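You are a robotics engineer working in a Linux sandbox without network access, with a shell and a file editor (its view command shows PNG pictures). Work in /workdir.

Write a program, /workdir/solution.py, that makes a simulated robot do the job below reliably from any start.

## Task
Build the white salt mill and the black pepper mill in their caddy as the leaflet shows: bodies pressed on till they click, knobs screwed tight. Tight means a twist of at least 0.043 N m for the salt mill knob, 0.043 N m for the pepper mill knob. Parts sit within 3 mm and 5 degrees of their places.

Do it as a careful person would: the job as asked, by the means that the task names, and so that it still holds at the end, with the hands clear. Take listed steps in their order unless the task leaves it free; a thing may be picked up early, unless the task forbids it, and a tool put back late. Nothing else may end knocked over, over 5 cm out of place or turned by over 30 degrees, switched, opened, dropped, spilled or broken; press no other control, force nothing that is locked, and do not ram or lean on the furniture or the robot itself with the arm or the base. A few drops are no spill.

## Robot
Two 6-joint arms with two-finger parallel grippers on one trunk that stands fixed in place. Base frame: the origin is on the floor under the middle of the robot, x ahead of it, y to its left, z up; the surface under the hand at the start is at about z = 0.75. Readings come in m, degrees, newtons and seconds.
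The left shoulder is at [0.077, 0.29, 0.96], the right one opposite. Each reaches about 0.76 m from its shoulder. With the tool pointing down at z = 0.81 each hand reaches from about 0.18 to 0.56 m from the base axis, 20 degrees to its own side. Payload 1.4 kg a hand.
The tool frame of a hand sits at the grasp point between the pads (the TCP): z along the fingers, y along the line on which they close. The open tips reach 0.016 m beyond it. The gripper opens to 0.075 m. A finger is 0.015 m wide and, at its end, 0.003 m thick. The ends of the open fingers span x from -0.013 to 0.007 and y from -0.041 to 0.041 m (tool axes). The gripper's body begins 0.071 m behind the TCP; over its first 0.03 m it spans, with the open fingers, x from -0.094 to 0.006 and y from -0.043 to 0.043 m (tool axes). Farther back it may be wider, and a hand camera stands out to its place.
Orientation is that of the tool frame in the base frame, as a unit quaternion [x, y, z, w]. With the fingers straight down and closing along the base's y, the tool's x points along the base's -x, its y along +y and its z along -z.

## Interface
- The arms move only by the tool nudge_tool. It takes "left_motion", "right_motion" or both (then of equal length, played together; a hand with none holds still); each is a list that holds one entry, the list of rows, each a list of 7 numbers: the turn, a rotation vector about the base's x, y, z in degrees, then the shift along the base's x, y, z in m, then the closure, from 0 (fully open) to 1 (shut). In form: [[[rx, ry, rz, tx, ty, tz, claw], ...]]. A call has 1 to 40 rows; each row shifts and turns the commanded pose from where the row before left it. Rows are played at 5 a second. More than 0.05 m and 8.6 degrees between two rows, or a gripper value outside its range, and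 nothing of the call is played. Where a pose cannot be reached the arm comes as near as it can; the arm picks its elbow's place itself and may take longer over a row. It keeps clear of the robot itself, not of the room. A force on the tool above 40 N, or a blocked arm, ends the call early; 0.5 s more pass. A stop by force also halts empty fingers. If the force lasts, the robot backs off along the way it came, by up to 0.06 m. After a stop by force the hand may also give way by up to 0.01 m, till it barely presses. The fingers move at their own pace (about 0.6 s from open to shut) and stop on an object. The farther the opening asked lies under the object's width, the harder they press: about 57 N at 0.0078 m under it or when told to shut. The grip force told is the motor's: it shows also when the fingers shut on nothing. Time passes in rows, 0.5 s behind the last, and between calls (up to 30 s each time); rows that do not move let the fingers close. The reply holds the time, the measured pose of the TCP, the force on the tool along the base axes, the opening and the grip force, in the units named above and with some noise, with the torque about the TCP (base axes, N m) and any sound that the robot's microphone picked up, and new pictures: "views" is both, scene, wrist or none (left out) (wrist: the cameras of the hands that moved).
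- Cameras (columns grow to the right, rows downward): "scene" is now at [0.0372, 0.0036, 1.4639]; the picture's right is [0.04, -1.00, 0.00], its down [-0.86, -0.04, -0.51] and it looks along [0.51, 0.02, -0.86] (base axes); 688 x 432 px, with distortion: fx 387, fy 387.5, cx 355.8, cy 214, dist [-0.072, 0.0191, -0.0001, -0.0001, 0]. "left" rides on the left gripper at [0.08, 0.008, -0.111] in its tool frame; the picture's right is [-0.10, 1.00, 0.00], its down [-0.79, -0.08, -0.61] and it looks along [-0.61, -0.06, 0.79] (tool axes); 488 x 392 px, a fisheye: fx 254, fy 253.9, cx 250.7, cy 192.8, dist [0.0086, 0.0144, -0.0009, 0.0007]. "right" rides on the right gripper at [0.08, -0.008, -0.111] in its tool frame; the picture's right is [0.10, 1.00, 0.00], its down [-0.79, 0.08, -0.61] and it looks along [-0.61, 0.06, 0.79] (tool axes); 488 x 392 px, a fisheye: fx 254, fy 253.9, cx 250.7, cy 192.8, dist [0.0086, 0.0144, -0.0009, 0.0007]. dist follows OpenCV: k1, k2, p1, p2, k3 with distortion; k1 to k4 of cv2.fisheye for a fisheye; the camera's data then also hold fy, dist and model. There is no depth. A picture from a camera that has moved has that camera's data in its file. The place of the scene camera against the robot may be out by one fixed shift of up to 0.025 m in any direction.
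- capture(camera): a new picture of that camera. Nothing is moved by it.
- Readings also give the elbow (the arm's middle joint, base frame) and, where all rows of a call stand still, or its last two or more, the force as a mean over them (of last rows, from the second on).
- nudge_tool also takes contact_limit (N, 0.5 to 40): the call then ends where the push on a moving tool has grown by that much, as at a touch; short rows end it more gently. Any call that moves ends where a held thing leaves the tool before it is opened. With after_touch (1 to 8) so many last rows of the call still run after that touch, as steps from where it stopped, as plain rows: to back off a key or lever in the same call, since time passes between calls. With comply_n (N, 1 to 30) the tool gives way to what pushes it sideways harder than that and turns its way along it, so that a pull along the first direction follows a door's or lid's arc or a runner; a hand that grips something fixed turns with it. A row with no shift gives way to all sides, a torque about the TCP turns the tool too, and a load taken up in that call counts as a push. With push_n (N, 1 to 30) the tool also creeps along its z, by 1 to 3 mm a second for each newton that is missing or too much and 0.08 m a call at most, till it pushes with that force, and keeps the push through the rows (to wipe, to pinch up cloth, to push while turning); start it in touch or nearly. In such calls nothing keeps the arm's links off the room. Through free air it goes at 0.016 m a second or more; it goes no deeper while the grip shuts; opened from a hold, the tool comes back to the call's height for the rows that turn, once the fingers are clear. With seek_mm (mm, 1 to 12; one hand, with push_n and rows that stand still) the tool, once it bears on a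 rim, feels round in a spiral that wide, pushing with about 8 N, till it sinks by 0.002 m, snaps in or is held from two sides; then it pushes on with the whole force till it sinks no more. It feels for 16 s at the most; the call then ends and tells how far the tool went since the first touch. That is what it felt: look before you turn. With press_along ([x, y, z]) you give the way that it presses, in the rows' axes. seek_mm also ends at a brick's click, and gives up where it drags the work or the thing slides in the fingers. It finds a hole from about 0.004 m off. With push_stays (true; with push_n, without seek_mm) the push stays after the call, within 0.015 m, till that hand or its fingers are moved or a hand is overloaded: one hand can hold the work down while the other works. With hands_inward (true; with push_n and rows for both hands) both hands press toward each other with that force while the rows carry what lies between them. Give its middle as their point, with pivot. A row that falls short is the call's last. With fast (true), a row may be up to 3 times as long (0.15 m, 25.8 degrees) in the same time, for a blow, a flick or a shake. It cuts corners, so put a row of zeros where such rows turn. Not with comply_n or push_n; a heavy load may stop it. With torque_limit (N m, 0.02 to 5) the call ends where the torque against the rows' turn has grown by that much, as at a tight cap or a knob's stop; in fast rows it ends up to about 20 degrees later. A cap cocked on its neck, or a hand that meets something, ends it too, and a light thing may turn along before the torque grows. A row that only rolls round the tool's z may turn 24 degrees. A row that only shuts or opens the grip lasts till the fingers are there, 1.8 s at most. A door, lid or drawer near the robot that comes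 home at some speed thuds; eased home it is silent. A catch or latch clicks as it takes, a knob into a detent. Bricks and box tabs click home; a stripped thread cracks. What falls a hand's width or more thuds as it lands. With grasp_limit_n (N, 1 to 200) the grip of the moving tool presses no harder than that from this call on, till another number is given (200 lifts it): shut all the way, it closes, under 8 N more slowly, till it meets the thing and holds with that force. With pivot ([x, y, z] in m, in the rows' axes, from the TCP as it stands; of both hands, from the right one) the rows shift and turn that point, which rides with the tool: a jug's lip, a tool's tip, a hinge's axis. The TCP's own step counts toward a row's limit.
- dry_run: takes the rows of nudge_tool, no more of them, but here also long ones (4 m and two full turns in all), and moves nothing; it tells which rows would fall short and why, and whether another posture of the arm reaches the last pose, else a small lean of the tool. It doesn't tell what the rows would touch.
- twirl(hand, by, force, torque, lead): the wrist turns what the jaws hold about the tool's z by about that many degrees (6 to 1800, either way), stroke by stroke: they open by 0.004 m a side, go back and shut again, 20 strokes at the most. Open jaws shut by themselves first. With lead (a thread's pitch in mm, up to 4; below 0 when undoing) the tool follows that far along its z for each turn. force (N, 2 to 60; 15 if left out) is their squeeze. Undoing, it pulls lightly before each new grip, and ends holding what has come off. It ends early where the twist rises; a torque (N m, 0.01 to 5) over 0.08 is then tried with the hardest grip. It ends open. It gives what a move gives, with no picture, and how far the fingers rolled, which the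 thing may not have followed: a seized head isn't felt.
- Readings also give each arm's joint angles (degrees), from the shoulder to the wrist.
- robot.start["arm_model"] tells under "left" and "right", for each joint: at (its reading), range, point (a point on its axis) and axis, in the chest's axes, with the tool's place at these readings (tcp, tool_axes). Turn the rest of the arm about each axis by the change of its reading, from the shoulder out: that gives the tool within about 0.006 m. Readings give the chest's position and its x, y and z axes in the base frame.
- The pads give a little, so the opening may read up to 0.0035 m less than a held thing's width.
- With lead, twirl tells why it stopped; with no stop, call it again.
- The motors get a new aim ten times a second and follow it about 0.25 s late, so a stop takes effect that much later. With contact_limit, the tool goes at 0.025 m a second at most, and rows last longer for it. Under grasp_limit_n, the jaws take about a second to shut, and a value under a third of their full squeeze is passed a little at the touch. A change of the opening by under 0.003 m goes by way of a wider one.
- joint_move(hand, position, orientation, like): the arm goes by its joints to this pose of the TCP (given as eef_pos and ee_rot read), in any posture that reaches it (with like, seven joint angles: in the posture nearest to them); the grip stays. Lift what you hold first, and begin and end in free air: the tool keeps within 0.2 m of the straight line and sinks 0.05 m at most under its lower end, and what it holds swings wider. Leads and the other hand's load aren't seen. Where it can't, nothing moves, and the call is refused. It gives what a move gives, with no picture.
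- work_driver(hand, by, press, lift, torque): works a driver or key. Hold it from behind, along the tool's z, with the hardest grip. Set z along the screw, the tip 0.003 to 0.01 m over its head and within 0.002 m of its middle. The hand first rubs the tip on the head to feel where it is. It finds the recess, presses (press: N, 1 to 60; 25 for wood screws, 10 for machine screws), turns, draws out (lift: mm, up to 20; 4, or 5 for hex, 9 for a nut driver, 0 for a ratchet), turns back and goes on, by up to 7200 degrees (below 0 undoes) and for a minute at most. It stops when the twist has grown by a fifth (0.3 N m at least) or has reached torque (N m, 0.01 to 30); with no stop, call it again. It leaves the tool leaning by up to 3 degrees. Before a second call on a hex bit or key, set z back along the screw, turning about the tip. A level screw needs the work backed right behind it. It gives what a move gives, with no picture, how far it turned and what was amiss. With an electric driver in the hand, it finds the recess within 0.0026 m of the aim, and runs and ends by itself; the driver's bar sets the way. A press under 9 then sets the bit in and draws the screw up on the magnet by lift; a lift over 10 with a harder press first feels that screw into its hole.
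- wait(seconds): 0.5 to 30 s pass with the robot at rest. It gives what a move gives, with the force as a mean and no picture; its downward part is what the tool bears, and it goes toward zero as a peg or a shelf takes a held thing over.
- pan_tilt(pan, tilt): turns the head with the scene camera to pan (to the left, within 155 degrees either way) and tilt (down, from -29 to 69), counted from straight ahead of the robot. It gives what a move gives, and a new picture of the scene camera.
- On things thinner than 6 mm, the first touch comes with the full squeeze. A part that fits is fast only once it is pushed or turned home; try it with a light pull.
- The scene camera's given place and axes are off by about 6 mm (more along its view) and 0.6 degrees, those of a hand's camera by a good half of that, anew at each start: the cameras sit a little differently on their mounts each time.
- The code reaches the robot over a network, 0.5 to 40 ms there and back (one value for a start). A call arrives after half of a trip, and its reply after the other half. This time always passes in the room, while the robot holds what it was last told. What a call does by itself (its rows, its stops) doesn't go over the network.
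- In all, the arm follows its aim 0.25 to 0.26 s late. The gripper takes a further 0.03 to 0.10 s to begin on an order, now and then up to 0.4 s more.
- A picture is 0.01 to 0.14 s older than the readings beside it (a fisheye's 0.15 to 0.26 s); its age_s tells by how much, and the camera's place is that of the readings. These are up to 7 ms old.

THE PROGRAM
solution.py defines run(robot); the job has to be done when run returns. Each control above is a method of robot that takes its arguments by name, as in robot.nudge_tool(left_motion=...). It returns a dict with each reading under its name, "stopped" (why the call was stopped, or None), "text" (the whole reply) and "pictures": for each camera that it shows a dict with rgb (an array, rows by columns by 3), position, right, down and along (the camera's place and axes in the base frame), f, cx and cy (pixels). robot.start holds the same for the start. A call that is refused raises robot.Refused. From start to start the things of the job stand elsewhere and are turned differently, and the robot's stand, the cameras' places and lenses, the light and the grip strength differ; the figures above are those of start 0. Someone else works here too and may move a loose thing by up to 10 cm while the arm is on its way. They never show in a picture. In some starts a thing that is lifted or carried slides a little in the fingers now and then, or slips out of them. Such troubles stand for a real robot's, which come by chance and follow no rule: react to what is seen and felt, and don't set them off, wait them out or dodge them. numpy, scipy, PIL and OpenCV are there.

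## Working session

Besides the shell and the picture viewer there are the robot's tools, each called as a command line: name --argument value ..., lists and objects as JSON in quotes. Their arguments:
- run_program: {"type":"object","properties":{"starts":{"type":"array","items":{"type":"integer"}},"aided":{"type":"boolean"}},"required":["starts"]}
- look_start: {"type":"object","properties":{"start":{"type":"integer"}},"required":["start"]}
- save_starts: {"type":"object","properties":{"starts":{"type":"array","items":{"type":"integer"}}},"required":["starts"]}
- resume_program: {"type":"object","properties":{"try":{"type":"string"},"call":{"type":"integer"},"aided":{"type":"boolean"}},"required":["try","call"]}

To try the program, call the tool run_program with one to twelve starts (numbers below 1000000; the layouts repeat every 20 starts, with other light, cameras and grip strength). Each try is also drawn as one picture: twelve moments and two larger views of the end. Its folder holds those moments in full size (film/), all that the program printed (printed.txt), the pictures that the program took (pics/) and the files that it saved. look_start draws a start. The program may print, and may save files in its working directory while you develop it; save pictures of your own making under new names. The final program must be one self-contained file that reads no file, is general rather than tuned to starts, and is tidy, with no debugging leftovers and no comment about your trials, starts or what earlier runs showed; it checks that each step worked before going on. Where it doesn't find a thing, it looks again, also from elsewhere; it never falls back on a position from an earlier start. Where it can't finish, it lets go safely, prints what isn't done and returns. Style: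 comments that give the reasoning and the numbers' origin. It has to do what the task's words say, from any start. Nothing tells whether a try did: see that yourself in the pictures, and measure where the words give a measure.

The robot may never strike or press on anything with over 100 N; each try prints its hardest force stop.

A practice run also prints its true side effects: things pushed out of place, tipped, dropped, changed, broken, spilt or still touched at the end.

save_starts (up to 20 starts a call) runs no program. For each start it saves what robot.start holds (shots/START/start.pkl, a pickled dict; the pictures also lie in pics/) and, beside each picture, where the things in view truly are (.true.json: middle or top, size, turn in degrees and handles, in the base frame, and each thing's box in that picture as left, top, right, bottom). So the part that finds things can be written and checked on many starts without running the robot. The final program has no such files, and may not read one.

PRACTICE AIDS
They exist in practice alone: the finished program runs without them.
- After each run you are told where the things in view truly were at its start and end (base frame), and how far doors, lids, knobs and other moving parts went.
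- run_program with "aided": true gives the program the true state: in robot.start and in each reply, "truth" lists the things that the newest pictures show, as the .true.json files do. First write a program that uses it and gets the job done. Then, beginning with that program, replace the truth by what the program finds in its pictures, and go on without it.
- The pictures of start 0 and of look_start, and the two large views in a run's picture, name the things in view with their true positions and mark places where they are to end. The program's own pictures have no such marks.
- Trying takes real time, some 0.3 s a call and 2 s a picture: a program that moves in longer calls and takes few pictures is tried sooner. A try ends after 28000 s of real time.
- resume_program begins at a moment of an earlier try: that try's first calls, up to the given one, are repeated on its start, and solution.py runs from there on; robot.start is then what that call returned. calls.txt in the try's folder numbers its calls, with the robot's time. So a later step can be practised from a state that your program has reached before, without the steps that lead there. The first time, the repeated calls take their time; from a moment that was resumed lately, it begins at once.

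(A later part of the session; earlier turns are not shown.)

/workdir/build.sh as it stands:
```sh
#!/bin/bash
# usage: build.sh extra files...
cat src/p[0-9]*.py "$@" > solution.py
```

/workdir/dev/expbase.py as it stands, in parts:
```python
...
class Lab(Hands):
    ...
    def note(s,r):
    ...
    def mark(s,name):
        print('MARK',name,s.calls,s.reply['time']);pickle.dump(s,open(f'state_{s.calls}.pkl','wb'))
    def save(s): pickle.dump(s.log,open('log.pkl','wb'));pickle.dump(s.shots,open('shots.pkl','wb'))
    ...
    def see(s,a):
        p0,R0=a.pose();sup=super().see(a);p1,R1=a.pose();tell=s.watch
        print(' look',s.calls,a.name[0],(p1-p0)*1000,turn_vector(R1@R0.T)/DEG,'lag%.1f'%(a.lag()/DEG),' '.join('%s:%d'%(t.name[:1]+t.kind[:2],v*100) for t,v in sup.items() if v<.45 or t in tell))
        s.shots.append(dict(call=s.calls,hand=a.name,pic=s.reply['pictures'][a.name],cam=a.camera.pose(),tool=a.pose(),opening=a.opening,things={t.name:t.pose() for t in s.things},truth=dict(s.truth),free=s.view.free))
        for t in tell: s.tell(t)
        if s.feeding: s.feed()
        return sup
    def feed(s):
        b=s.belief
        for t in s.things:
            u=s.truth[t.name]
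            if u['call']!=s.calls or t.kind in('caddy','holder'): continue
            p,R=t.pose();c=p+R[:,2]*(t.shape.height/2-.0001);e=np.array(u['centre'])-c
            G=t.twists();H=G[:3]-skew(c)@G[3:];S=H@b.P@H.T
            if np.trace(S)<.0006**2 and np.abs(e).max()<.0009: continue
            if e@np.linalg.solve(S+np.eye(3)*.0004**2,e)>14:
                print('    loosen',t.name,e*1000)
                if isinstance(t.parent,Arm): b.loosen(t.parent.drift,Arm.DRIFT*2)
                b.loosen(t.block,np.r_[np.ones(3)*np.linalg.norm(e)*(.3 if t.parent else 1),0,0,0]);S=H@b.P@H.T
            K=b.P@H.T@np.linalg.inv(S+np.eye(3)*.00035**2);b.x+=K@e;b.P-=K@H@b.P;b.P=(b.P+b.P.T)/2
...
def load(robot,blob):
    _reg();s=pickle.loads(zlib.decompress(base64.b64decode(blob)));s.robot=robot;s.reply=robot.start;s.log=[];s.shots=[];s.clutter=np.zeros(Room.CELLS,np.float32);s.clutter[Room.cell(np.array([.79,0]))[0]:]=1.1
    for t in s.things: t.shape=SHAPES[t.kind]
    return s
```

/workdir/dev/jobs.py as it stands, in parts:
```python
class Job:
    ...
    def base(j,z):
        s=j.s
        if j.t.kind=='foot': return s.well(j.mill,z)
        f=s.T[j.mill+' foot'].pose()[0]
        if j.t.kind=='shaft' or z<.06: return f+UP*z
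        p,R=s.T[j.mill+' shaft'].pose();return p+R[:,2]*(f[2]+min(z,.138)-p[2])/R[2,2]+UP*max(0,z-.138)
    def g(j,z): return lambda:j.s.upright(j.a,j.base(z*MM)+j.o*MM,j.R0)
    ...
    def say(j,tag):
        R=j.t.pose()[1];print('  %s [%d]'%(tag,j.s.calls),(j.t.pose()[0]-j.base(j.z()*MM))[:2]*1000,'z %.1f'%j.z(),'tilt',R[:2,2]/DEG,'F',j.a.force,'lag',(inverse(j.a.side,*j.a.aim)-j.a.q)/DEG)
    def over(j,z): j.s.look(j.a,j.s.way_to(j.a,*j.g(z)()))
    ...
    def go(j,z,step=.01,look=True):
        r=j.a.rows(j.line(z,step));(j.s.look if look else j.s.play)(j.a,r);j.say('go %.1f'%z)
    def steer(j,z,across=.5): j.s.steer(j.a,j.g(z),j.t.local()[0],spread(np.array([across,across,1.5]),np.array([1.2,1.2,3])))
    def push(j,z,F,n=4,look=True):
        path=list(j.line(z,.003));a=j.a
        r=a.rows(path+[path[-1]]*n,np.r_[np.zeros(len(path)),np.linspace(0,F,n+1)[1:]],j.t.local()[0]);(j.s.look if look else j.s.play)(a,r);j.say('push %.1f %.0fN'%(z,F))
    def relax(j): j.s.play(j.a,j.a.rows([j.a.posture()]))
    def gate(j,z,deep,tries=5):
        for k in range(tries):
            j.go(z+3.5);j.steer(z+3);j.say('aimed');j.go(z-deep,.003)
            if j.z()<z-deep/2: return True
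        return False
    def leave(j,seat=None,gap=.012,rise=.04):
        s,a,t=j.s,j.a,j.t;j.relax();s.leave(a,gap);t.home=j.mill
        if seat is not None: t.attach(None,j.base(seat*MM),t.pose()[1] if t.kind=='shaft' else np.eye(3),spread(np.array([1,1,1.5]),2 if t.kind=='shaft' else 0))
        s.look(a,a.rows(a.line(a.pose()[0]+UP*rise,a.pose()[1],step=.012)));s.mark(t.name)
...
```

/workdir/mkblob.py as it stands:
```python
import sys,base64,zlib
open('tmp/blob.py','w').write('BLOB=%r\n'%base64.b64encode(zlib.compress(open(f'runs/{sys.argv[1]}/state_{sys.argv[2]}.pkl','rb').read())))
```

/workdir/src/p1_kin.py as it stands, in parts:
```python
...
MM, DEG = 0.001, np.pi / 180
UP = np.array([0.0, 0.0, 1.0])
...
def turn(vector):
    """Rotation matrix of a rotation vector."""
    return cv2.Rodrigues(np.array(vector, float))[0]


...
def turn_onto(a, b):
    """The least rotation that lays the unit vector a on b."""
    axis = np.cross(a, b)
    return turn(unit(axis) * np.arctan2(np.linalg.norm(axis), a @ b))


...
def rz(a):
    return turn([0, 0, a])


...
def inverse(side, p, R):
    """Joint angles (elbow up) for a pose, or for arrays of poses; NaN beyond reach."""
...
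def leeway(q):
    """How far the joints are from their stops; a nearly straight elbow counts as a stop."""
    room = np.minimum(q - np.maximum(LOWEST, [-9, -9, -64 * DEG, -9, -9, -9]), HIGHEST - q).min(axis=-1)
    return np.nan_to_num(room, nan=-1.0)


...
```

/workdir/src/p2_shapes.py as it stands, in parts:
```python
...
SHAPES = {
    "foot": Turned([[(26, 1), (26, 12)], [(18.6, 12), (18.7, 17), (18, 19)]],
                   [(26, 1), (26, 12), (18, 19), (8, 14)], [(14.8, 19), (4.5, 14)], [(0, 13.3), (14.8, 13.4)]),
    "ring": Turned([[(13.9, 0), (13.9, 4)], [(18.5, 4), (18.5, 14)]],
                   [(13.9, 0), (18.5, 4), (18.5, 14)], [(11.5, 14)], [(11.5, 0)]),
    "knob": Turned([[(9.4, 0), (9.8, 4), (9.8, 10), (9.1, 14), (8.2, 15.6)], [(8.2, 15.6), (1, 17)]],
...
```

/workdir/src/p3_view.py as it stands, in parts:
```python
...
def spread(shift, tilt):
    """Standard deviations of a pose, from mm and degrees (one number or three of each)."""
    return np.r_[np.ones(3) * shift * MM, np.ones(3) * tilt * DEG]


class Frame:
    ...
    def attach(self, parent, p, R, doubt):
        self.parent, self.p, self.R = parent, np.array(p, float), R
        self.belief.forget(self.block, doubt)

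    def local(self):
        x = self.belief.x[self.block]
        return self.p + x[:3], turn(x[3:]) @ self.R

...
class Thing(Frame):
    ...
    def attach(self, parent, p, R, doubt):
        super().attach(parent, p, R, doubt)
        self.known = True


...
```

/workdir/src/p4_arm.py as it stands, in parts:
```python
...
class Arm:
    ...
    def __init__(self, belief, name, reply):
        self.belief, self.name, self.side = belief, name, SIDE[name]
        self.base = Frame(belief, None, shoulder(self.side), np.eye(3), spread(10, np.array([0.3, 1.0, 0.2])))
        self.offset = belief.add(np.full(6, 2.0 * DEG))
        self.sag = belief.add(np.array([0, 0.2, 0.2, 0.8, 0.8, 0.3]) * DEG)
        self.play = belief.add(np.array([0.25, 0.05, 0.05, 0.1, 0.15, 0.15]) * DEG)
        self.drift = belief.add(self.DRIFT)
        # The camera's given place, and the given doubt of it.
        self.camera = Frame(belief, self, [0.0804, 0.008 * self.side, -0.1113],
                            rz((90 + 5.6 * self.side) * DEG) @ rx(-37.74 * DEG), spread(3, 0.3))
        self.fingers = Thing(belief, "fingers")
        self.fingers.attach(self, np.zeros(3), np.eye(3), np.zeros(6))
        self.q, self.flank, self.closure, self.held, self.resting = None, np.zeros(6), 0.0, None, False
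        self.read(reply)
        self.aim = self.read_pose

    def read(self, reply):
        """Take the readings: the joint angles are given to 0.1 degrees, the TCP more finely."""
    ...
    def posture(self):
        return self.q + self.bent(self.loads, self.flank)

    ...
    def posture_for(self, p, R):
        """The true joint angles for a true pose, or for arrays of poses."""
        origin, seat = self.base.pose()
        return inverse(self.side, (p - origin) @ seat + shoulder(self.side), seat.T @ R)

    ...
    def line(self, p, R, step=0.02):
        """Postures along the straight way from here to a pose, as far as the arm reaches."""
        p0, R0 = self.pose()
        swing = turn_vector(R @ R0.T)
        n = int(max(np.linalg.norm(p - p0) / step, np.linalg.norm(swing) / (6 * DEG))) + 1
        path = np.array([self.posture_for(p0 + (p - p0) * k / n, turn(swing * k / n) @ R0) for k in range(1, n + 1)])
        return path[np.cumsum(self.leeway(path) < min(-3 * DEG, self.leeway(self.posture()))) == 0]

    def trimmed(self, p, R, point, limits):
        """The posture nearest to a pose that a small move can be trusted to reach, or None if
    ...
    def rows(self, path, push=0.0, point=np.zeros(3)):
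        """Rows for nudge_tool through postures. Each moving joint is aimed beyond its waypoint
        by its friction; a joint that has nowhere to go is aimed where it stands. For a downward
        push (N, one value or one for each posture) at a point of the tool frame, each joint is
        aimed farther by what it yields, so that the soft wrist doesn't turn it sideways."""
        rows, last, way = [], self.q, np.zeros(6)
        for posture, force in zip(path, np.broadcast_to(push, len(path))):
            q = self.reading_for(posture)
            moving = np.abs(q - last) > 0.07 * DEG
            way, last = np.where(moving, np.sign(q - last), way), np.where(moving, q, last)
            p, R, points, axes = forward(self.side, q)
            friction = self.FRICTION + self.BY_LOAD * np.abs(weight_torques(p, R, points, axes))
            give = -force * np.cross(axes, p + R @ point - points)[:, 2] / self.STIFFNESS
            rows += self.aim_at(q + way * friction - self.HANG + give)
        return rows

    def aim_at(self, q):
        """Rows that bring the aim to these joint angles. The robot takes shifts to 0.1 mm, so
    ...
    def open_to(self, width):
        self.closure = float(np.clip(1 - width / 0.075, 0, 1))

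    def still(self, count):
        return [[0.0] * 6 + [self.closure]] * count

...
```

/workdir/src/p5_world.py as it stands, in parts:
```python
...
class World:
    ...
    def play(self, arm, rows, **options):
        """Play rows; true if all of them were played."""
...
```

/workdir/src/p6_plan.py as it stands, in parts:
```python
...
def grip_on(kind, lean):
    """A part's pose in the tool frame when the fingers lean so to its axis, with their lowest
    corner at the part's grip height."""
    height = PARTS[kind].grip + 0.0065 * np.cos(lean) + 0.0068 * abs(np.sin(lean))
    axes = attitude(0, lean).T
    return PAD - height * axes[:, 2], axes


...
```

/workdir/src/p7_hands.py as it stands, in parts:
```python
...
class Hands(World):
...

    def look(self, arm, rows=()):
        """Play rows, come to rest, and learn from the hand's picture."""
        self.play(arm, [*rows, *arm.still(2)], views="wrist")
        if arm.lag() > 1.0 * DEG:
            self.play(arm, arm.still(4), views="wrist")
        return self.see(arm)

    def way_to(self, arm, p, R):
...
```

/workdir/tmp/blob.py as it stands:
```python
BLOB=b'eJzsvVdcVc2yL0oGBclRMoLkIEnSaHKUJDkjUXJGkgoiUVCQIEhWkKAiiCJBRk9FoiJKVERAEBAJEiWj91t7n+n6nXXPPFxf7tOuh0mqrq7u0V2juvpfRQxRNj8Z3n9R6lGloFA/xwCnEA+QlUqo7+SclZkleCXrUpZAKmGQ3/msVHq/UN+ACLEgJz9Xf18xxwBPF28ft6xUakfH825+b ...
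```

View /workdir/tmp/a.png

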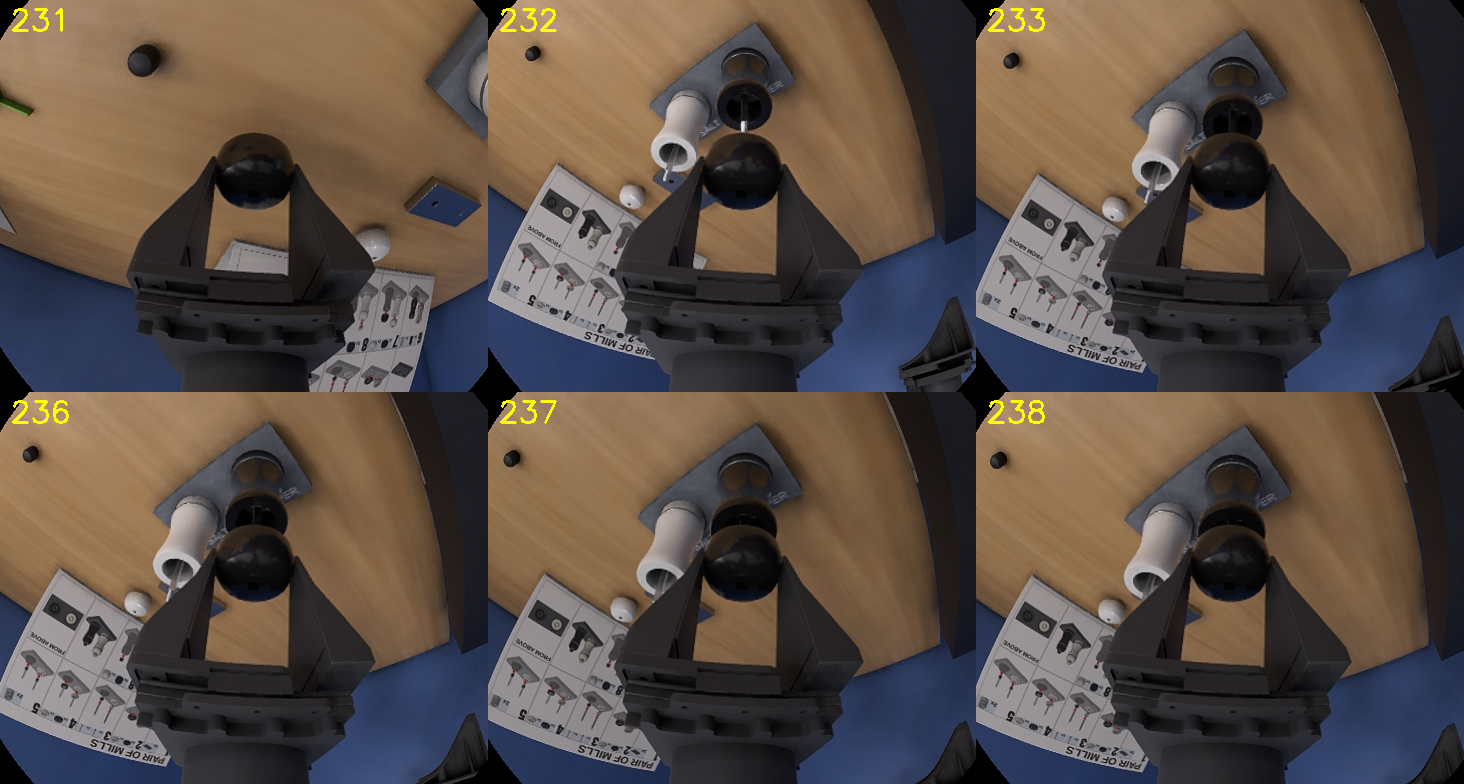

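```bash
cd /workdir && python3 - <<'EOF'
s=open('src/p4_arm.py').read()
s=s.replace('''        n = int(max(np.linalg.norm(p - p0) / step, np.linalg.norm(swing) / (6 * DEG))) + 1
        path = np.array([self.posture_for(p0 + (p - p0) * k / n, turn(swing * k / n) @ R0) for k in range(1, n + 1)])
''','''        n = int(max(np.linalg.norm(p - p0) / step, np.linalg.norm(swing) / (6 * DEG))) + 1
        # The last steps are shorter, so that the arm doesn't overshoot.
        shares = np.r_[1:n, n - 0.4, n - 0.13, n] / n if step > 0.006 else np.r_[1:n + 1] / n
        path = np.array([self.posture_for(p0 + (p - p0) * k, turn(swing * k) @ R0) for k in shares])
''')
s=s.replace('''        rows, last, way = [], self.q, np.zeros(6)
''','''        rows, last, run = [], self.q, np.zeros(6)
''')
s=s.replace('''            way, last = np.where(moving, np.sign(q - last), way), np.where(moving, q, last)
''','''            step = moving * (q - last)
            run, last = step + run * (run * step >= 0), last + step
''')
s=s.replace('''            rows += self.aim_at(q + way * friction - self.HANG + give)
        return rows
''','''            trail = self.trail[(run > 0).astype(int), range(6)]
            rows += self.aim_at(q + np.sign(run) * (friction + trail) - self.HANG + give)
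            self.run, self.meant = run, q
        return rows

    def learn_trail(self):
        """After a move through free air: note how far the joints that ran stopped short."""
        k = np.nonzero(np.abs(self.run) > 1.5 * DEG)[0]
        short = np.sign(self.run) * np.clip(self.meant - self.q, -0.6 * DEG, 0.6 * DEG)
        self.trail[(self.run[k] > 0).astype(int), k] += 0.4 * short[k]
        self.trail = np.clip(self.trail, -0.6 * self.FRICTION, 1.2 * self.FRICTION)
''')
s=s.replace('''        self.read(reply)
        self.aim''','''        self.trail, self.run, self.meant = np.zeros((2, 6)), np.zeros(6), np.zeros(6)
        self.read(reply)
        self.aim''')
open('src/p4_arm.py','w').write(s)
s=open('src/p7_hands.py').read()
s=s.replace('''    def look(self, arm, rows=()):
''','''    def look(self, arm, rows=(), free=True):
''').replace('''        return self.see(arm)
''','''        if free and rows:
            arm.learn_trail()
        return self.see(arm)
''')
open('src/p7_hands.py','w').write(s)
s=open('dev/jobs.py').read()
s=s.replace("(j.s.look if look else j.s.play)(j.a,r);j.say('go","j.s.look(j.a,r,step>.005) if look else j.s.play(j.a,r);j.say('go").replace("(j.s.look if look else j.s.play)(a,r);j.say('push","j.s.look(a,r,False) if look else j.s.play(a,r);j.say('push")
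open('dev/jobs.py','w').write(s)
s=open('dev/expbase.py').read()
s=s.replace("    for t in s.things: t.shape=SHAPES[t.kind]\n","    for t in s.things: t.shape=SHAPES[t.kind]\n    for a in s.arms.values(): a.__dict__.setdefault('trail',np.zeros((2,6)))\n")
s=s.replace("if u['call']!=s.calls or t.kind in('caddy','holder'): continue","if u['call']!=s.calls or t.kind in('caddy','holder') or t.kind=='spring' and hasattr(t,'home'): continue")
open('dev/expbase.py','w').write(s)
EOF
python3 mkblob.py 015_start4 238
cat > dev/exp9.py <<'EOF'
def twist(j,by,F=1.5,z=None,look=True):
    a=j.a;z=j.z() if z is None else z;path=[]
    for k in range(int(abs(by)/5)):
        j.R0=rz(5*DEG*np.sign(by))@j.R0;path.append(a.posture_for(*j.g(z)()))
    r=a.rows(path,F,j.t.local()[0]);j.s.look(a,r,False) if look else j.s.play(a,r);j.say('twist %d'%by)
def knob_on(s,mill):
    j=Job(s,mill+' knob',25,np.array([0,5,10,15,20,25])*DEG);s.watch=[j.t,s.T[mill+' shaft'],s.T[mill+' head'],s.T[mill+' body']];j.over(160);s.mark('knob over');j.go(142);j.steer(141.5);j.say('aimed');j.go(134,.003);j.push(j.z()-.5,2)
    return j
def run(robot):
    s=load(robot,BLOB);j=s.job
    try:
        j.go(145,.006);j.R0=rz(-45*DEG)@j.R0;j.go(145)
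        for o in((0,1.5),(-2.5,0)):
            j.o=np.r_[o,0.];print(' offset',o);j.gate(138.6,7,1);j.go(145,.006)
        j.o=np.zeros(3);assert j.gate(138.6,7,4);j.go(120,.003);j.push(j.z()-.5,1.5);s.mark('head on shoulder')
        z=j.z()
        for k in range(9):
            twist(j,10,z=z-.5)
            if j.z()<z-3: break
        j.go(104,.005);j.steer(103,.7);j.go(95,.003);j.push(j.z()-.5,3);j.leave(j.z(),rise=.05)
        s.job=j=knob_on(s,'pepper');s.mark('knob')
    finally: s.save()
EOF
./build.sh dev/expbase.py dev/jobs.py tmp/blob.py dev/exp9.py
```

```text
(no output)
```

resume_program --try "015_start4" --call 238 --aided true

```text
start 4: the program ran to its end; ended at 609 s after 44 calls; force stops 0; side effects: pepper mill knob is still touched; picture: runs/016_start4/film.png
truly, at the start (base frame, m): mill caddy middle [0.356, -0.012, 0.759], turned 177.0 degrees; salt mill foot middle [0.504, 0.216, 0.759], turned 128.0 degrees; salt grinder shaft middle [0.525, 0.117, 0.819], turned -87.0 degrees; salt grinder ring middle [0.695, 0.359, 0.757], turned -3.0 degrees; mill spring middle [0.425, 0.165, 0.758], turned 1.0 degrees; salt mill head middle [0.615, 0.033, 0.767], turned 9.0 degrees; pepper mill foot middle [0.384, -0.246, 0.759], turned -7.0 degrees; pepper grinder shaft middle [0.528, 0.057, 0.819], turned -87.0 degrees; pepper grinder ring middle [0.587, -0.246, 0.757], turned -12.0 degrees; mill spring middle [0.703, -0.303, 0.758], turned -147.0 degrees; pepper mill head middle [0.531, -0.154, 0.767], turned 16.0 degrees; salt mill body middle [0.516, 0.319, 0.794], turned -105.0 degrees; salt mill knob middle [0.405, 0.124, 0.758], turned -29.0 degrees; pepper mill body middle [0.53, -0.034, 0.794], turned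 167.0 degrees; pepper mill knob middle [0.502, -0.241, 0.758], turned 51.0 degrees; shaft holder middle [0.527, 0.087, 0.756], turned -87.0 degrees
truly, at the end (base frame, m): mill caddy middle [0.356, -0.012, 0.759], turned 177.0 degrees; salt mill foot middle [0.4, -0.018, 0.77], turned 38.0 degrees; salt grinder shaft middle [0.399, -0.018, 0.832], turned -134.0 degrees; salt grinder ring middle [0.399, -0.018, 0.783], turned -93.0 degrees; mill spring middle [0.4, -0.019, 0.797], turned 2.0 degrees; salt mill head middle [0.615, 0.033, 0.767], turned 9.0 degrees; pepper mill foot middle [0.313, -0.013, 0.77], turned 30.0 degrees; pepper grinder shaft middle [0.312, -0.013, 0.832], turned -98.0 degrees; pepper grinder ring middle [0.312, -0.013, 0.783], turned -140.0 degrees; mill spring middle [0.319, -0.005, 0.798], turned -114.0 degrees; pepper mill head middle [0.313, -0.013, 0.872], turned 91.0 degrees; salt mill body middle [0.4, -0.018, 0.817], turned -135.0 degrees; salt mill knob middle [0.405, 0.124, 0.758], turned -29.0 degrees; pepper mill body middle [0.313, -0.013, 0.817], turned -179.0 degrees; pepper mill knob middle [0.313, -0.013, 0.903], turned 86.0 degrees; shaft holder middle [0.526, 0.087, 0.756], turned -87.0 degrees

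    pepper knob true [ 502. -241.  758.] tilt 0 yaw 51.0 | err [0.1 0.7 0.5] tilt 0.0 
  steer 1 [-0.2 -0.  -0.1] [-0.1 -0.1 -0.2]
 look 277 r [ 0.3 -0.5 -0. ] [-0.  -0.  -0.1] lag0.4 pkn:89
    pepper knob true [ 500. -241.  793.] tilt 0 yaw 51.0 | err [ 1.   0.6 -1.6] tilt 0.4 
 look 278 r [-0.6 -0.2  0.2] [-0.1  0.1  0. ] lag0.3 psh:45 phe:79 pbo:67 pkn:69
    pepper knob true [311. -13. 931.] tilt 1 yaw 87.0 | err [-0.4 -0.2 -0.3] tilt 0.5 
    pepper shaft true [312. -14. 832.] tilt 0 yaw -99.0 | err [ 0.7  0.8 -0. ] tilt 0.4 
    pepper head true [312. -13. 872.] tilt 0 yaw 91.0 | err [ 0.4 -0.2  0. ] tilt 0.0 
    pepper body true [313. -13. 817.] tilt 0 yaw -179.0 | err [ 0.8 -0.1 -0.4] tilt 0.0 
MARK knob over 278 601.4
 look 279 r [-0.3  0.4 -0.2] [0.  0.  0.1] lag0.4 phe:75 pbo:63 pkn:73
    pepper knob true [312. -12. 910.] tilt 1 yaw 86.0 | err [-0.  -0.6  0.5] tilt 0.5 
    pepper shaft true [312. -14. 832.] tilt 0 yaw -99.0 | err [ 0.7  0.8 -0. ] tilt 0.4 
    pepper head true [312. -13. 872.] tilt 0 yaw 91.0 | err [ 0.5 -0.2  0.1] tilt 0.0 
    pepper body true [313. -13. 817.] tilt 0 yaw -179.0 | err [ 0.8 -0.1 -0.4] tilt 0.0 
  go 142.0 [279] [-0.4  0.8] z 141.1 tilt [0.4 0.2] F [-0.8 -0.6  0.9] lag [ 0.1  0.5  0.7 -0.9 -0.6 -0.3]
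  steer 1 [ 0.   0.3 -0.1] [-0.2  0.4  1.2]
  aimed [280] [0.  0.3] z 141.4 tilt [0.4 0.2] F [0.6 1.7 0.2] lag [-0.1 -0.1  0.  -0.1 -0.1  0.2]
 look 281 r [ 0.   0.1 -0.1] [ 0.  -0.   0.1] lag0.3 phe:53 pbo:55 pkn:75
    pepper knob true [313. -13. 903.] tilt 0 yaw 86.0 | err [-0.6  0.1  0.3] tilt 0.2 
    pepper shaft true [313. -13. 833.] tilt 0 yaw -98.0 | err [-0.3 -0.2 -1. ] tilt 0.4 
    pepper head true [313. -13. 872.] tilt 0 yaw 91.0 | err [-0.5 -0.2  0.1] tilt 0.0 
    pepper body true [313. -13. 817.] tilt 0 yaw -179.0 | err [ 0.8 -0.1 -0.4] tilt 0.0 
  go 134.0 [281] [0.1 0.6] z 133.8 tilt [-0.1 -0.1] F [1.9 2.  0.1] lag [ 0.  -0.9  0.2 -0.4 -0.6 -0.7]
 look 282 r [ 0.2 -0.1  0.2] [-0. -0. -0.] lag0.0 phe:53 pbo:52 pkn:78
    pepper knob true [313. -13. 903.] tilt 0 yaw 86.0 | err [-0.7  0.2 -0.6] tilt 0.1 
    pepper shaft true [312. -13. 832.] tilt 0 yaw -98.0 | err [ 0.7 -0.2  0.1] tilt 0.4 
    pepper head true [313. -13. 872.] tilt 0 yaw 91.0 | err [-0.5 -0.2  0.1] tilt 0.0 
    pepper body true [313. -13. 817.] tilt 0 yaw -179.0 | err [ 0.8 -0.1 -0.4] tilt 0.0 
  push 133.3 2N [282] [-0.   0.7] z 132.9 tilt [-0.1  0. ] F [-0.3 -0.4  1.7] lag [-0.1  0.3  0.3 -0.3 -0.1 -0.4]
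MARK knob 282 608.8
```

```bash
cd /workdir && grep -E '^(plan|MARK| offset|  (go|aimed|steer|push|eased|twist)|    loosen|   >>|    pepper (head|shaft))' runs/016_start4/printed.txt | awk '/knob/&&/plan/{print;exit} 1' | sed 's/  */ /g; s/| err.*//; s/pepper //; s/ lag.*//' | cut -c1-150 | awk '/head true/{h=$0;next} /shaft true/{sh=$NF;next} {print $0, "|", h, "shaft", sh; h=""}' | sed 's/head true//'; python3 zoom.py 016:277,278,279,281,282:pepper_knob -w 60 -n 300 -c 5 -g 0.6
```

```text
 go 145.0 [239] [-0.3 -0.6] z 144.2 tilt [0.1 0.1] F [-0.7 -0.5 -2.1] |   [313. -14. 923.] tilt 0 yaw 46.0  shaft -138.0
 go 145.0 [240] [-1.1 0.1] z 143.4 tilt [0.2 0.1] F [-2. -1.6 -0.9] |   [312. -13. 922.] tilt 0 yaw 1.0  shaft -138.0
 offset (0, 1.5) |  shaft -138.0
 go 142.1 [241] [0.4 1. ] z 140.0 tilt [0.1 0.3] F [-0.5 -0.8 0.3] |   [314. -13. 918.] tilt 1 yaw 0.0  shaft -138.0
 steer 2 [-0.1 0. -1.1] [-0.1 0.2 -0.6] |  shaft -138.0
 aimed [243] [-0.1 1.5] z 140.5 tilt [0.2 0.1] F [ 1.4 1. -0.9] |  shaft -138.0
 go 131.6 [244] [-0.5 0.7] z 130.3 tilt [0.2 0.1] F [1.4 1.5 0.4] |   [313. -13. 909.] tilt 0 yaw 0.0  shaft -138.0
 go 145.0 [245] [0.2 1.6] z 144.8 tilt [0. 0.] F [-0.1 -0.2 -1.8] |   [313. -12. 923.] tilt 0 yaw 0.0  shaft -138.0
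 offset (-2.5, 0) |  shaft -138.0
 go 142.1 [246] [-2.1 -0.1] z 141.5 tilt [0.1 0.1] F [2.9 2.6 0.5] |   [311. -14. 920.] tilt 0 yaw 0.0  shaft -138.0
 steer 0 [ 0.4 -0.1 -0.1] [-0.1 0.1 -0.1] |  shaft -138.0
 aimed [246] [-2.1 -0.1] z 141.5 tilt [0.1 0.1] F [2.9 2.6 0.5] |  shaft -138.0
 loosen shaft [-1.9 0.2 -0.3] |   [310. -14. 909.] tilt 1 yaw 0.0  shaft -138.0
 go 131.6 [247] [-1.1 -0.8] z 130.3 tilt [0.2 0.2] F [-0.3 -1. 0.2] |  shaft -138.0
 go 145.0 [248] [-2.7 0.5] z 142.2 tilt [0.1 0.1] F [ 0.3 -0.1 -2. ] |   [309. -13. 921.] tilt 1 yaw 1.0  shaft -138.0
 go 142.1 [249] [0.8 2.3] z 143.6 tilt [-0.3 -0.2] F [-1.4 -1.1 -0.2] |   [312. -11. 922.] tilt 0 yaw 1.0  shaft -138.0
 steer 4 [ 0.3 -0. -1.1] [-0.5 0.2 2.8] |  shaft -138.0
 aimed [253] [ 0.3 -0. ] z 140.5 tilt [0.2 0.5] F [-0.5 -0.8 -0.8] |  shaft -138.0
 go 131.6 [254] [-0.6 -0.5] z 131.2 tilt [0. 0.1] F [ 1.7 2.7 -0.1] |   [311. -14. 910.] tilt 0 yaw 1.0  shaft -138.0
 go 120.0 [255] [-0.5 -0.2] z 120.0 tilt [0.1 0.1] F [-1.3 -1.5 1.1] |   [311. -14. 898.] tilt 1 yaw 0.0  shaft -138.0
 push 119.5 2N [256] [0.7 1. ] z 120.0 tilt [-0.4 -0.2] F [-0.8 -0.5 1.6] |   [312. -12. 898.] tilt 0 yaw 1.0  shaft -138.0
MARK head on shoulder 256 553.5 |  shaft -138.0
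 twist 10 [257] [ 2.1 -0.3] z 119.9 tilt [-0.4 -0. ] F [-0.7 -1.2 1.1] |   [314. -14. 898.] tilt 0 yaw 10.0  shaft -138.0
 twist 10 [258] [ 0.6 -0. ] z 119.3 tilt [-0.1 0. ] F [-1.4 -1.9 1.8] |   [313. -13. 898.] tilt 0 yaw 20.0  shaft -138.0
 twist 10 [259] [ 0.8 -0.5] z 119.3 tilt [-0.2 0.2] F [-0.2 0.1 0.2] |   [313. -14. 897.] tilt 1 yaw 31.0  shaft -138.0
 twist 10 [260] [1.1 0.4] z 119.4 tilt [-0.2 -0.2] F [-0.5 -1. -0.1] |   [313. -13. 898.] tilt 0 yaw 41.0  shaft -138.0
 twist 10 [261] [ 0.1 -1. ] z 119.4 tilt [-0.1 0.2] F [ 0.1 -0. 0. ] |   [312. -14. 898.] tilt 1 yaw 51.0  shaft -138.0
 twist 10 [262] [ 1.2 -0.5] z 118.5 tilt [-0.2 0.1] F [-0.5 -0.4 -0.1] |   [313. -14. 897.] tilt 1 yaw 61.0  shaft -133.0
 twist 10 [263] [ 0.8 -0.5] z 118.2 tilt [-0.1 0.1] F [-0.2 -0.3 -1.8] |   [313. -14. 897.] tilt 1 yaw 70.0  shaft -123.0
 twist 10 [264] [-0.2 -1.4] z 118.3 tilt [0.1 0.3] F [2.5 2.5 0.5] |   [312. -15. 897.] tilt 1 yaw 81.0  shaft -113.0
 twist 10 [265] [-0.4 -0.9] z 118.3 tilt [0.2 0. ] F [1.7 1.3 0.1] |   [312. -14. 897.] tilt 1 yaw 91.0  shaft -103.0
 go 104.0 [266] [0. 1.] z 103.9 tilt [ 0. -0.] F [ 0.3 -0.2 1.2] |   [312. -12. 882.] tilt 1 yaw 91.0  shaft -102.0
 steer 1 [-0.1 0.2 1.2] [-0. -0. -1.2] |  shaft -102.0
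 go 95.0 [268] [0.3 0.6] z 95.5 tilt [-0.1 -0. ] F [0.9 0.3 1.4] |   [312. -13. 874.] tilt 1 yaw 90.0  shaft -100.0
 push 95.0 3N [269] [-0.2 0.2] z 93.6 tilt [-0.1 -0.1] F [1.2 1.6 3.5] |   [312. -13. 872.] tilt 1 yaw 91.0  shaft -99.0
MARK head 272 583.0 |   [312. -13. 872.] tilt 0 yaw 91.0  shaft -99.0
plan knob right lean 5 cost 0.0 [ 7.5 45. ] |  shaft -99.0
```

View /workdir/tmp/a.png

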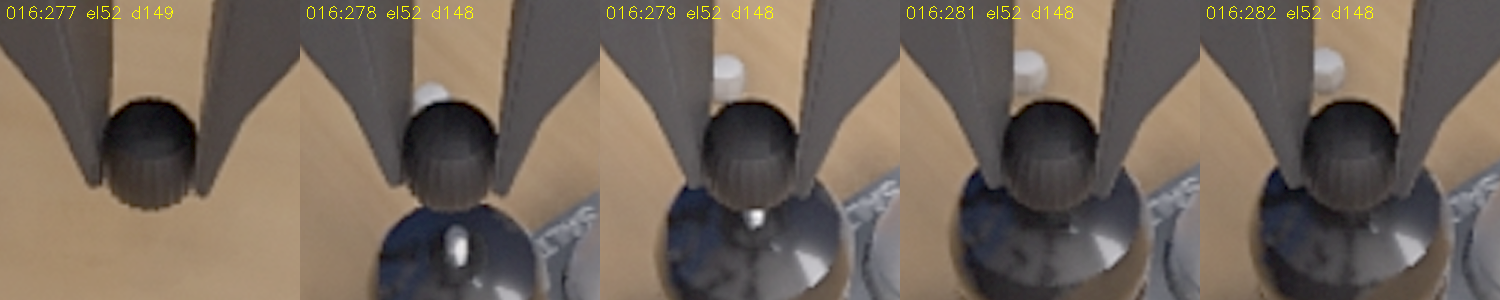

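```bash
cd /workdir && python3 mkblob.py 016_start4 282
sed '/^def run(robot)/,$d' dev/exp9.py >> dev/jobs.py
cat > dev/exp10.py <<'EOF'
def yaws(s,mill,tag,a):
    print(tag,s.calls,' '.join('%s %d%s z%.0f t%d'%(k,s.truth[mill+' '+k]['yaw'],'' if s.truth[mill+' '+k]['call']==s.calls else '?',s.truth[mill+' '+k]['centre'][2]*1000,s.truth[mill+' '+k]['tilt']) for k in('knob','shaft','head','body','foot')),'xy',np.array(s.truth[mill+' knob']['centre'][:2])*1000,'F',a.force,'M%.2f'%a.moment[2],'w%.1f'%(a.opening*1000))
def run(robot):
    s=load(robot,BLOB);j=s.job;a=j.a;t=j.t;s.watch=[];mill='pepper';grip=t.local();z=j.z()*MM
    s.feeding=False
    def pose(h,z):
        axis=s.T[mill+' head'].pose()[0]*[1,1,0]+UP*(j.base(0)[2]+z);R=rz(h)@j.R0;R=turn_onto(R@grip[1][:,2],UP)@R
        return axis-R@grip[0],R
    def arc(h0,h1,z): return [a.posture_for(*pose(h,z)) for h in np.linspace(h0,h1,int(abs(h1-h0)/(7*DEG))+2)[1:]]
    try:
        print([int(a.leeway(a.posture_for(*pose(h*DEG,z)))/DEG) for h in range(-150,151,15)])
        lo,hi=-70*DEG,50*DEG;h=0
        for k in range(12):
            F=2 if k<8 else 6
            s.play(a,a.rows(arc(h,lo,z),F,grip[0]),views='wrist');s.note(s.reply);yaws(s,mill,'turned',a)
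            z=(a.pose()[0]+a.pose()[1]@grip[0])[2]-j.base(0)[2]
            s.play(a,a.rows([a.posture()]))
            if a.held: s.leave(a,.009)
            else: a.open_to(a.opening+.009);s.play(a,a.still(1))
            z=s.truth[mill+' knob']['centre'][2]-.0085-j.base(0)[2];t.attach(None,pose(0,z)[0]+pose(0,z)[1]@grip[0],np.eye(3),spread(1,0))
            s.look(a,a.rows(arc(lo,hi,z)));yaws(s,mill,'  back',a);h=hi
            s.steer(a,lambda:pose(hi,z),grip[0],spread(1,3),2)
            a.open_to(0);s.play(a,a.still(4),grasp_limit_n=25)
        s.mark('turned')
    finally: s.save()
EOF
./build.sh dev/expbase.py dev/jobs.py tmp/blob.py dev/exp10.py
```

```text
(no output)
```

resume_program --try "016_start4" --call 282 --aided true

```text
start 4: the program ran to its end; ended at 773 s after 67 calls; force stops 0; side effects: pepper mill knob is still touched; picture: runs/017_start4/film.png
truly, at the start (base frame, m): mill caddy middle [0.356, -0.012, 0.759], turned 177.0 degrees; salt mill foot middle [0.504, 0.216, 0.759], turned 128.0 degrees; salt grinder shaft middle [0.525, 0.117, 0.819], turned -87.0 degrees; salt grinder ring middle [0.695, 0.359, 0.757], turned -3.0 degrees; mill spring middle [0.425, 0.165, 0.758], turned 1.0 degrees; salt mill head middle [0.615, 0.033, 0.767], turned 9.0 degrees; pepper mill foot middle [0.384, -0.246, 0.759], turned -7.0 degrees; pepper grinder shaft middle [0.528, 0.057, 0.819], turned -87.0 degrees; pepper grinder ring middle [0.587, -0.246, 0.757], turned -12.0 degrees; mill spring middle [0.703, -0.303, 0.758], turned -147.0 degrees; pepper mill head middle [0.531, -0.154, 0.767], turned 16.0 degrees; salt mill body middle [0.516, 0.319, 0.794], turned -105.0 degrees; salt mill knob middle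 [0.405, 0.124, 0.758], turned -29.0 degrees; pepper mill body middle [0.53, -0.034, 0.794], turned 167.0 degrees; pepper mill knob middle [0.502, -0.241, 0.758], turned 51.0 degrees; shaft holder middle [0.527, 0.087, 0.756], turned -87.0 degrees
truly, at the end (base frame, m): mill caddy middle [0.356, -0.012, 0.759], turned 177.0 degrees; salt mill foot middle [0.4, -0.018, 0.77], turned 38.0 degrees; salt grinder shaft middle [0.399, -0.018, 0.832], turned -134.0 degrees; salt mill head middle [0.615, 0.033, 0.767], turned 9.0 degrees; pepper mill foot middle [0.313, -0.014, 0.771], turned 19.0 degrees; pepper grinder shaft middle [0.312, -0.014, 0.832], turned -174.0 degrees; pepper mill head middle [0.311, -0.014, 0.872], turned 16.0 degrees; salt mill body middle [0.4, -0.018, 0.817], turned -135.0 degrees; salt mill knob middle [0.405, 0.124, 0.758], turned -29.0 degrees; pepper mill body middle [0.312, -0.014, 0.817], turned 171.0 degrees; pepper mill knob middle [0.311, -0.014, 0.9], turned 145.0 degrees; shaft holder middle [0.526, 0.087, 0.756], turned -87.0 degrees
0.5  0.7 -0.6] [ 0.  -0.1 -0. ] lag0.2 
  back 315 knob 141 z901 t0 shaft -153 z832 t0 head 40 z872 t0 body 175 z817 t0 foot 23 z770 t0 xy [312. -14.] F [3.  2.8 0.2] M-0.04 w27.9
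  steer 0 [ 0.2 -0.5 -0.6] [-0.2  0.1  0.1]
turned 317 knob 21 z901 t0 shaft -160 z832 t0 head 33 z872 t0 body 174 z817 t0 foot 23 z770 t0 xy [312. -13.] F [1.3 1.5 1.9] M0.04 w19.0
 look 320 r [ 0.2 -0.  -0.8] [-0.1  0.1 -0. ] lag0.1 
  back 320 knob 21 z901 t0 shaft -160 z832 t0 head 33 z872 t0 body 174 z817 t0 foot 23 z770 t0 xy [312. -14.] F [3.6 3.3 0.3] M0.00 w27.9
  steer 1 [ 0.5  0.4 -0.7] [-0.  -0.4 -0.3]
turned 323 knob -98 z901 t1 shaft -170 z832 t1 head 23 z872 t1 body 173 z817 t0 foot 22 z770 t0 xy [311. -14.] F [-1.   0.6 -0.1] M0.04 w18.6
 look 326 r [ 0.2  0.1 -0.4] [-0.1 -0.  -0.1] lag0.1 
  back 326 knob -97 z901 t0 shaft -169 z832 t0 head 22 z872 t0 body 173 z817 t0 foot 22 z770 t0 xy [312. -14.] F [2.6 2.8 0.3] M-0.01 w27.6
  steer 0 [ 0.6 -0.6 -0.3] [-0.2  0.  -0. ]
turned 328 knob 143 z900 t0 shaft -171 z832 t0 head 22 z872 t0 body 172 z817 t0 foot 21 z770 t0 xy [312. -13.] F [0.5 2.5 5.5] M0.06 w18.9
 look 331 r [ 0.3  0.1 -0.8] [-0.1 -0.   0. ] lag0.2 
  back 331 knob 143 z901 t0 shaft -171 z832 t0 head 22 z872 t0 body 172 z817 t0 foot 21 z770 t0 xy [312. -13.] F [2.6 2.8 0.1] M-0.02 w28.1
  steer 0 [ 0.1 -0.3 -0.2] [-0.   0.1 -0.2]
turned 333 knob 22 z900 t1 shaft -172 z832 t0 head 21 z872 t0 body 172 z817 t0 foot 20 z770 t0 xy [313. -13.] F [2.4 3.2 5.1] M0.00 w19.2
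 look 336 r [ 0.2  0.2 -0.5] [ 0. -0. -0.] lag0.2 
  back 336 knob 23 z900 t0 shaft -172 z832 t0 head 20 z872 t0 body 172 z817 t0 foot 20 z770 t0 xy [313. -13.] F [2.6 2.4 0.1] M-0.03 w27.9
  steer 0 [ 0.1 -0.9 -0.6] [-0.3  0.1  0. ]
turned 338 knob -97 z900 t1 shaft -174 z832 t0 head 19 z872 t0 body 171 z817 t0 foot 20 z770 t0 xy [312. -13.] F [4.3 4.3 5.2] M0.04 w18.4
 look 341 r [ 0.2  0.2 -0.6] [-0. -0.  0.] lag0.3 
  back 341 knob -97 z900 t0 shaft -174 z832 t0 head 18 z872 t0 body 171 z817 t0 foot 20 z770 t0 xy [312. -13.] F [2.3 2.5 0.1] M-0.03 w27.5
  steer 2 [ 0.8 -0.6 -0.7] [-1.6 -1.7 -0.7]
turned 345 knob 144 z900 t1 shaft -175 z832 t1 head 16 z872 t0 body 171 z817 t0 foot 19 z770 t0 xy [312. -13.] F [1.3 2.4 4.7] M0.04 w18.7
 look 348 r [-0.1 -0.1 -0.4] [-0.1  0.   0. ] lag0.3 
  back 348 knob 144 z900 t0 shaft -175 z832 t0 head 16 z872 t0 body 171 z817 t0 foot 19 z770 t0 xy [312. -14.] F [2.4 2.9 0. ] M-0.01 w28.0
  steer 0 [-0.7 -0.7 -0.3] [-0.4  0.1  0.1]
MARK turned 349 773.2
```

```bash
cd /workdir && grep -E '^(\[|turned|  back|   >>)' runs/017_start4/printed.txt | sed 's/  */ /g' | cut -c1-190
```

```text
[-32, -16, 0, 14, 19, 19, 20, 20, 20, 21, 21, 21, 20, 20, 20, 19, 19, 18, 3, -12, -27]
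turned 283 knob 18 z903 t0 shaft -110 z832 t0 head 83 z872 t0 body -179 z817 t0 foot 29 z770 t0 xy [313. -14.] F [4. 3.3 2.9] M0.06 w18.5
 back 286 knob 18 z903 t0 shaft -110 z832 t0 head 83 z872 t0 body -180 z817 t0 foot 29 z770 t0 xy [313. -13.] F [ 2.1 2.5 -0.2] M-0.02 w27.7
turned 288 knob -102 z902 t0 shaft -121 z832 t0 head 73 z872 t0 body 179 z817 t0 foot 28 z770 t0 xy [312. -13.] F [-0.9 1.1 -0.2] M0.02 w18.7
 back 291 knob -102 z902 t0 shaft -120 z832 t0 head 72 z872 t0 body 179 z817 t0 foot 28 z770 t0 xy [312. -14.] F [ 1.7 2.1 -0. ] M0.02 w27.6
turned 294 knob 138 z902 t1 shaft -130 z832 t1 head 63 z872 t1 body 177 z817 t0 foot 26 z771 t0 xy [311. -15.] F [0.1 0.7 0.4] M0.07 w19.0
 back 297 knob 138 z902 t0 shaft -130 z832 t0 head 62 z872 t0 body 177 z817 t0 foot 26 z770 t0 xy [312. -15.] F [ 1.2 0.7 -0.5] M-0.02 w28.3
turned 301 knob 19 z902 t1 shaft -133 z832 t1 head 60 z872 t1 body 176 z817 t0 foot 25 z770 t0 xy [312. -13.] F [4.7 4.8 0.8] M0.01 w18.7
 back 304 knob 20 z902 t0 shaft -133 z832 t0 head 59 z872 t0 body 176 z817 t0 foot 25 z770 t0 xy [312. -14.] F [ 1.5 1.4 -0.4] M-0.03 w27.8
turned 307 knob -99 z902 t0 shaft -149 z832 t0 head 44 z872 t0 body 176 z817 t0 foot 24 z770 t0 xy [312. -15.] F [3.1 3.7 2.5] M0.04 w18.6
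 back 310 knob -99 z902 t0 shaft -149 z832 t0 head 44 z872 t0 body 175 z817 t0 foot 24 z770 t0 xy [312. -15.] F [ 2.8 2.9 -0. ] M-0.02 w27.9
turned 312 knob 141 z901 t1 shaft -153 z832 t1 head 40 z872 t0 body 175 z817 t0 foot 24 z770 t0 xy [311. -14.] F [3.8 4. 1.8] M0.03 w19.0
 back 315 knob 141 z901 t0 shaft -153 z832 t0 head 40 z872 t0 body 175 z817 t0 foot 23 z770 t0 xy [312. -14.] F [3. 2.8 0.2] M-0.04 w27.9
turned 317 knob 21 z901 t0 shaft -160 z832 t0 head 33 z872 t0 body 174 z817 t0 foot 23 z770 t0 xy [312. -13.] F [1.3 1.5 1.9] M0.04 w19.0
 back 320 knob 21 z901 t0 shaft -160 z832 t0 head 33 z872 t0 body 174 z817 t0 foot 23 z770 t0 xy [312. -14.] F [3.6 3.3 0.3] M0.00 w27.9
turned 323 knob -98 z901 t1 shaft -170 z832 t1 head 23 z872 t1 body 173 z817 t0 foot 22 z770 t0 xy [311. -14.] F [-1. 0.6 -0.1] M0.04 w18.6
 back 326 knob -97 z901 t0 shaft -169 z832 t0 head 22 z872 t0 body 173 z817 t0 foot 22 z770 t0 xy [312. -14.] F [2.6 2.8 0.3] M-0.01 w27.6
turned 328 knob 143 z900 t0 shaft -171 z832 t0 head 22 z872 t0 body 172 z817 t0 foot 21 z770 t0 xy [312. -13.] F [0.5 2.5 5.5] M0.06 w18.9
 back 331 knob 143 z901 t0 shaft -171 z832 t0 head 22 z872 t0 body 172 z817 t0 foot 21 z770 t0 xy [312. -13.] F [2.6 2.8 0.1] M-0.02 w28.1
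turned 333 knob 22 z900 t1 shaft -172 z832 t0 head 21 z872 t0 body 172 z817 t0 foot 20 z770 t0 xy [313. -13.] F [2.4 3.2 5.1] M0.00 w19.2
 back 336 knob 23 z900 t0 shaft -172 z832 t0 head 20 z872 t0 body 172 z817 t0 foot 20 z770 t0 xy [313. -13.] F [2.6 2.4 0.1] M-0.03 w27.9
turned 338 knob -97 z900 t1 shaft -174 z832 t0 head 19 z872 t0 body 171 z817 t0 foot 20 z770 t0 xy [312. -13.] F [4.3 4.3 5.2] M0.04 w18.4
 back 341 knob -97 z900 t0 shaft -174 z832 t0 head 18 z872 t0 body 171 z817 t0 foot 20 z770 t0 xy [312. -13.] F [2.3 2.5 0.1] M-0.03 w27.5
turned 345 knob 144 z900 t1 shaft -175 z832 t1 head 16 z872 t0 body 171 z817 t0 foot 19 z770 t0 xy [312. -13.] F [1.3 2.4 4.7] M0.04 w18.7
 back 348 knob 144 z900 t0 shaft -175 z832 t0 head 16 z872 t0 body 171 z817 t0 foot 19 z770 t0 xy [312. -14.] F [2.4 2.9 0. ] M-0.01 w28.0
```

```bash
cd /workdir && python3 mkblob.py 017_start4 349
python3 - <<'EOF'
s=open('dev/exp10.py').read()
a=s.index("    s=load(robot");b=s.index("    s.feeding=False")
s=s[:a]+"    s=load(robot,BLOB);j=s.job;a=j.a;t=j.t;s.watch=[];mill='pepper';grip=grip_on('knob',5*DEG);z=.131\n"+s[b:]
a=s.index("        print([int");b=s.index("            z=(a.pose()")
s=s[:a]+'''        lo,hi=-90*DEG,100*DEG;h=50*DEG
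        for k in range(10):
            F=2 if k<7 else 6
            for u,v in zip(np.linspace(h,lo,4),np.linspace(h,lo,4)[1:]) if k>3 else [(h,lo)]:
                s.play(a,a.rows(arc(u,v,z),F,grip[0])+a.still(3),views='wrist');s.note(s.reply);yaws(s,mill,'turned lag6 %.2f'%((inverse(a.side,*a.aim)-a.q)[5]/DEG),a)
'''+s[b:]
s=s.replace("yaws(s,mill,'  back',a);","").replace("grasp_limit_n=25)","grasp_limit_n=25);s.mark('stroke')")
open('dev/exp11.py','w').write(s)
EOF
./build.sh dev/expbase.py dev/jobs.py tmp/blob.py dev/exp11.py
```

```text
(no output)
```

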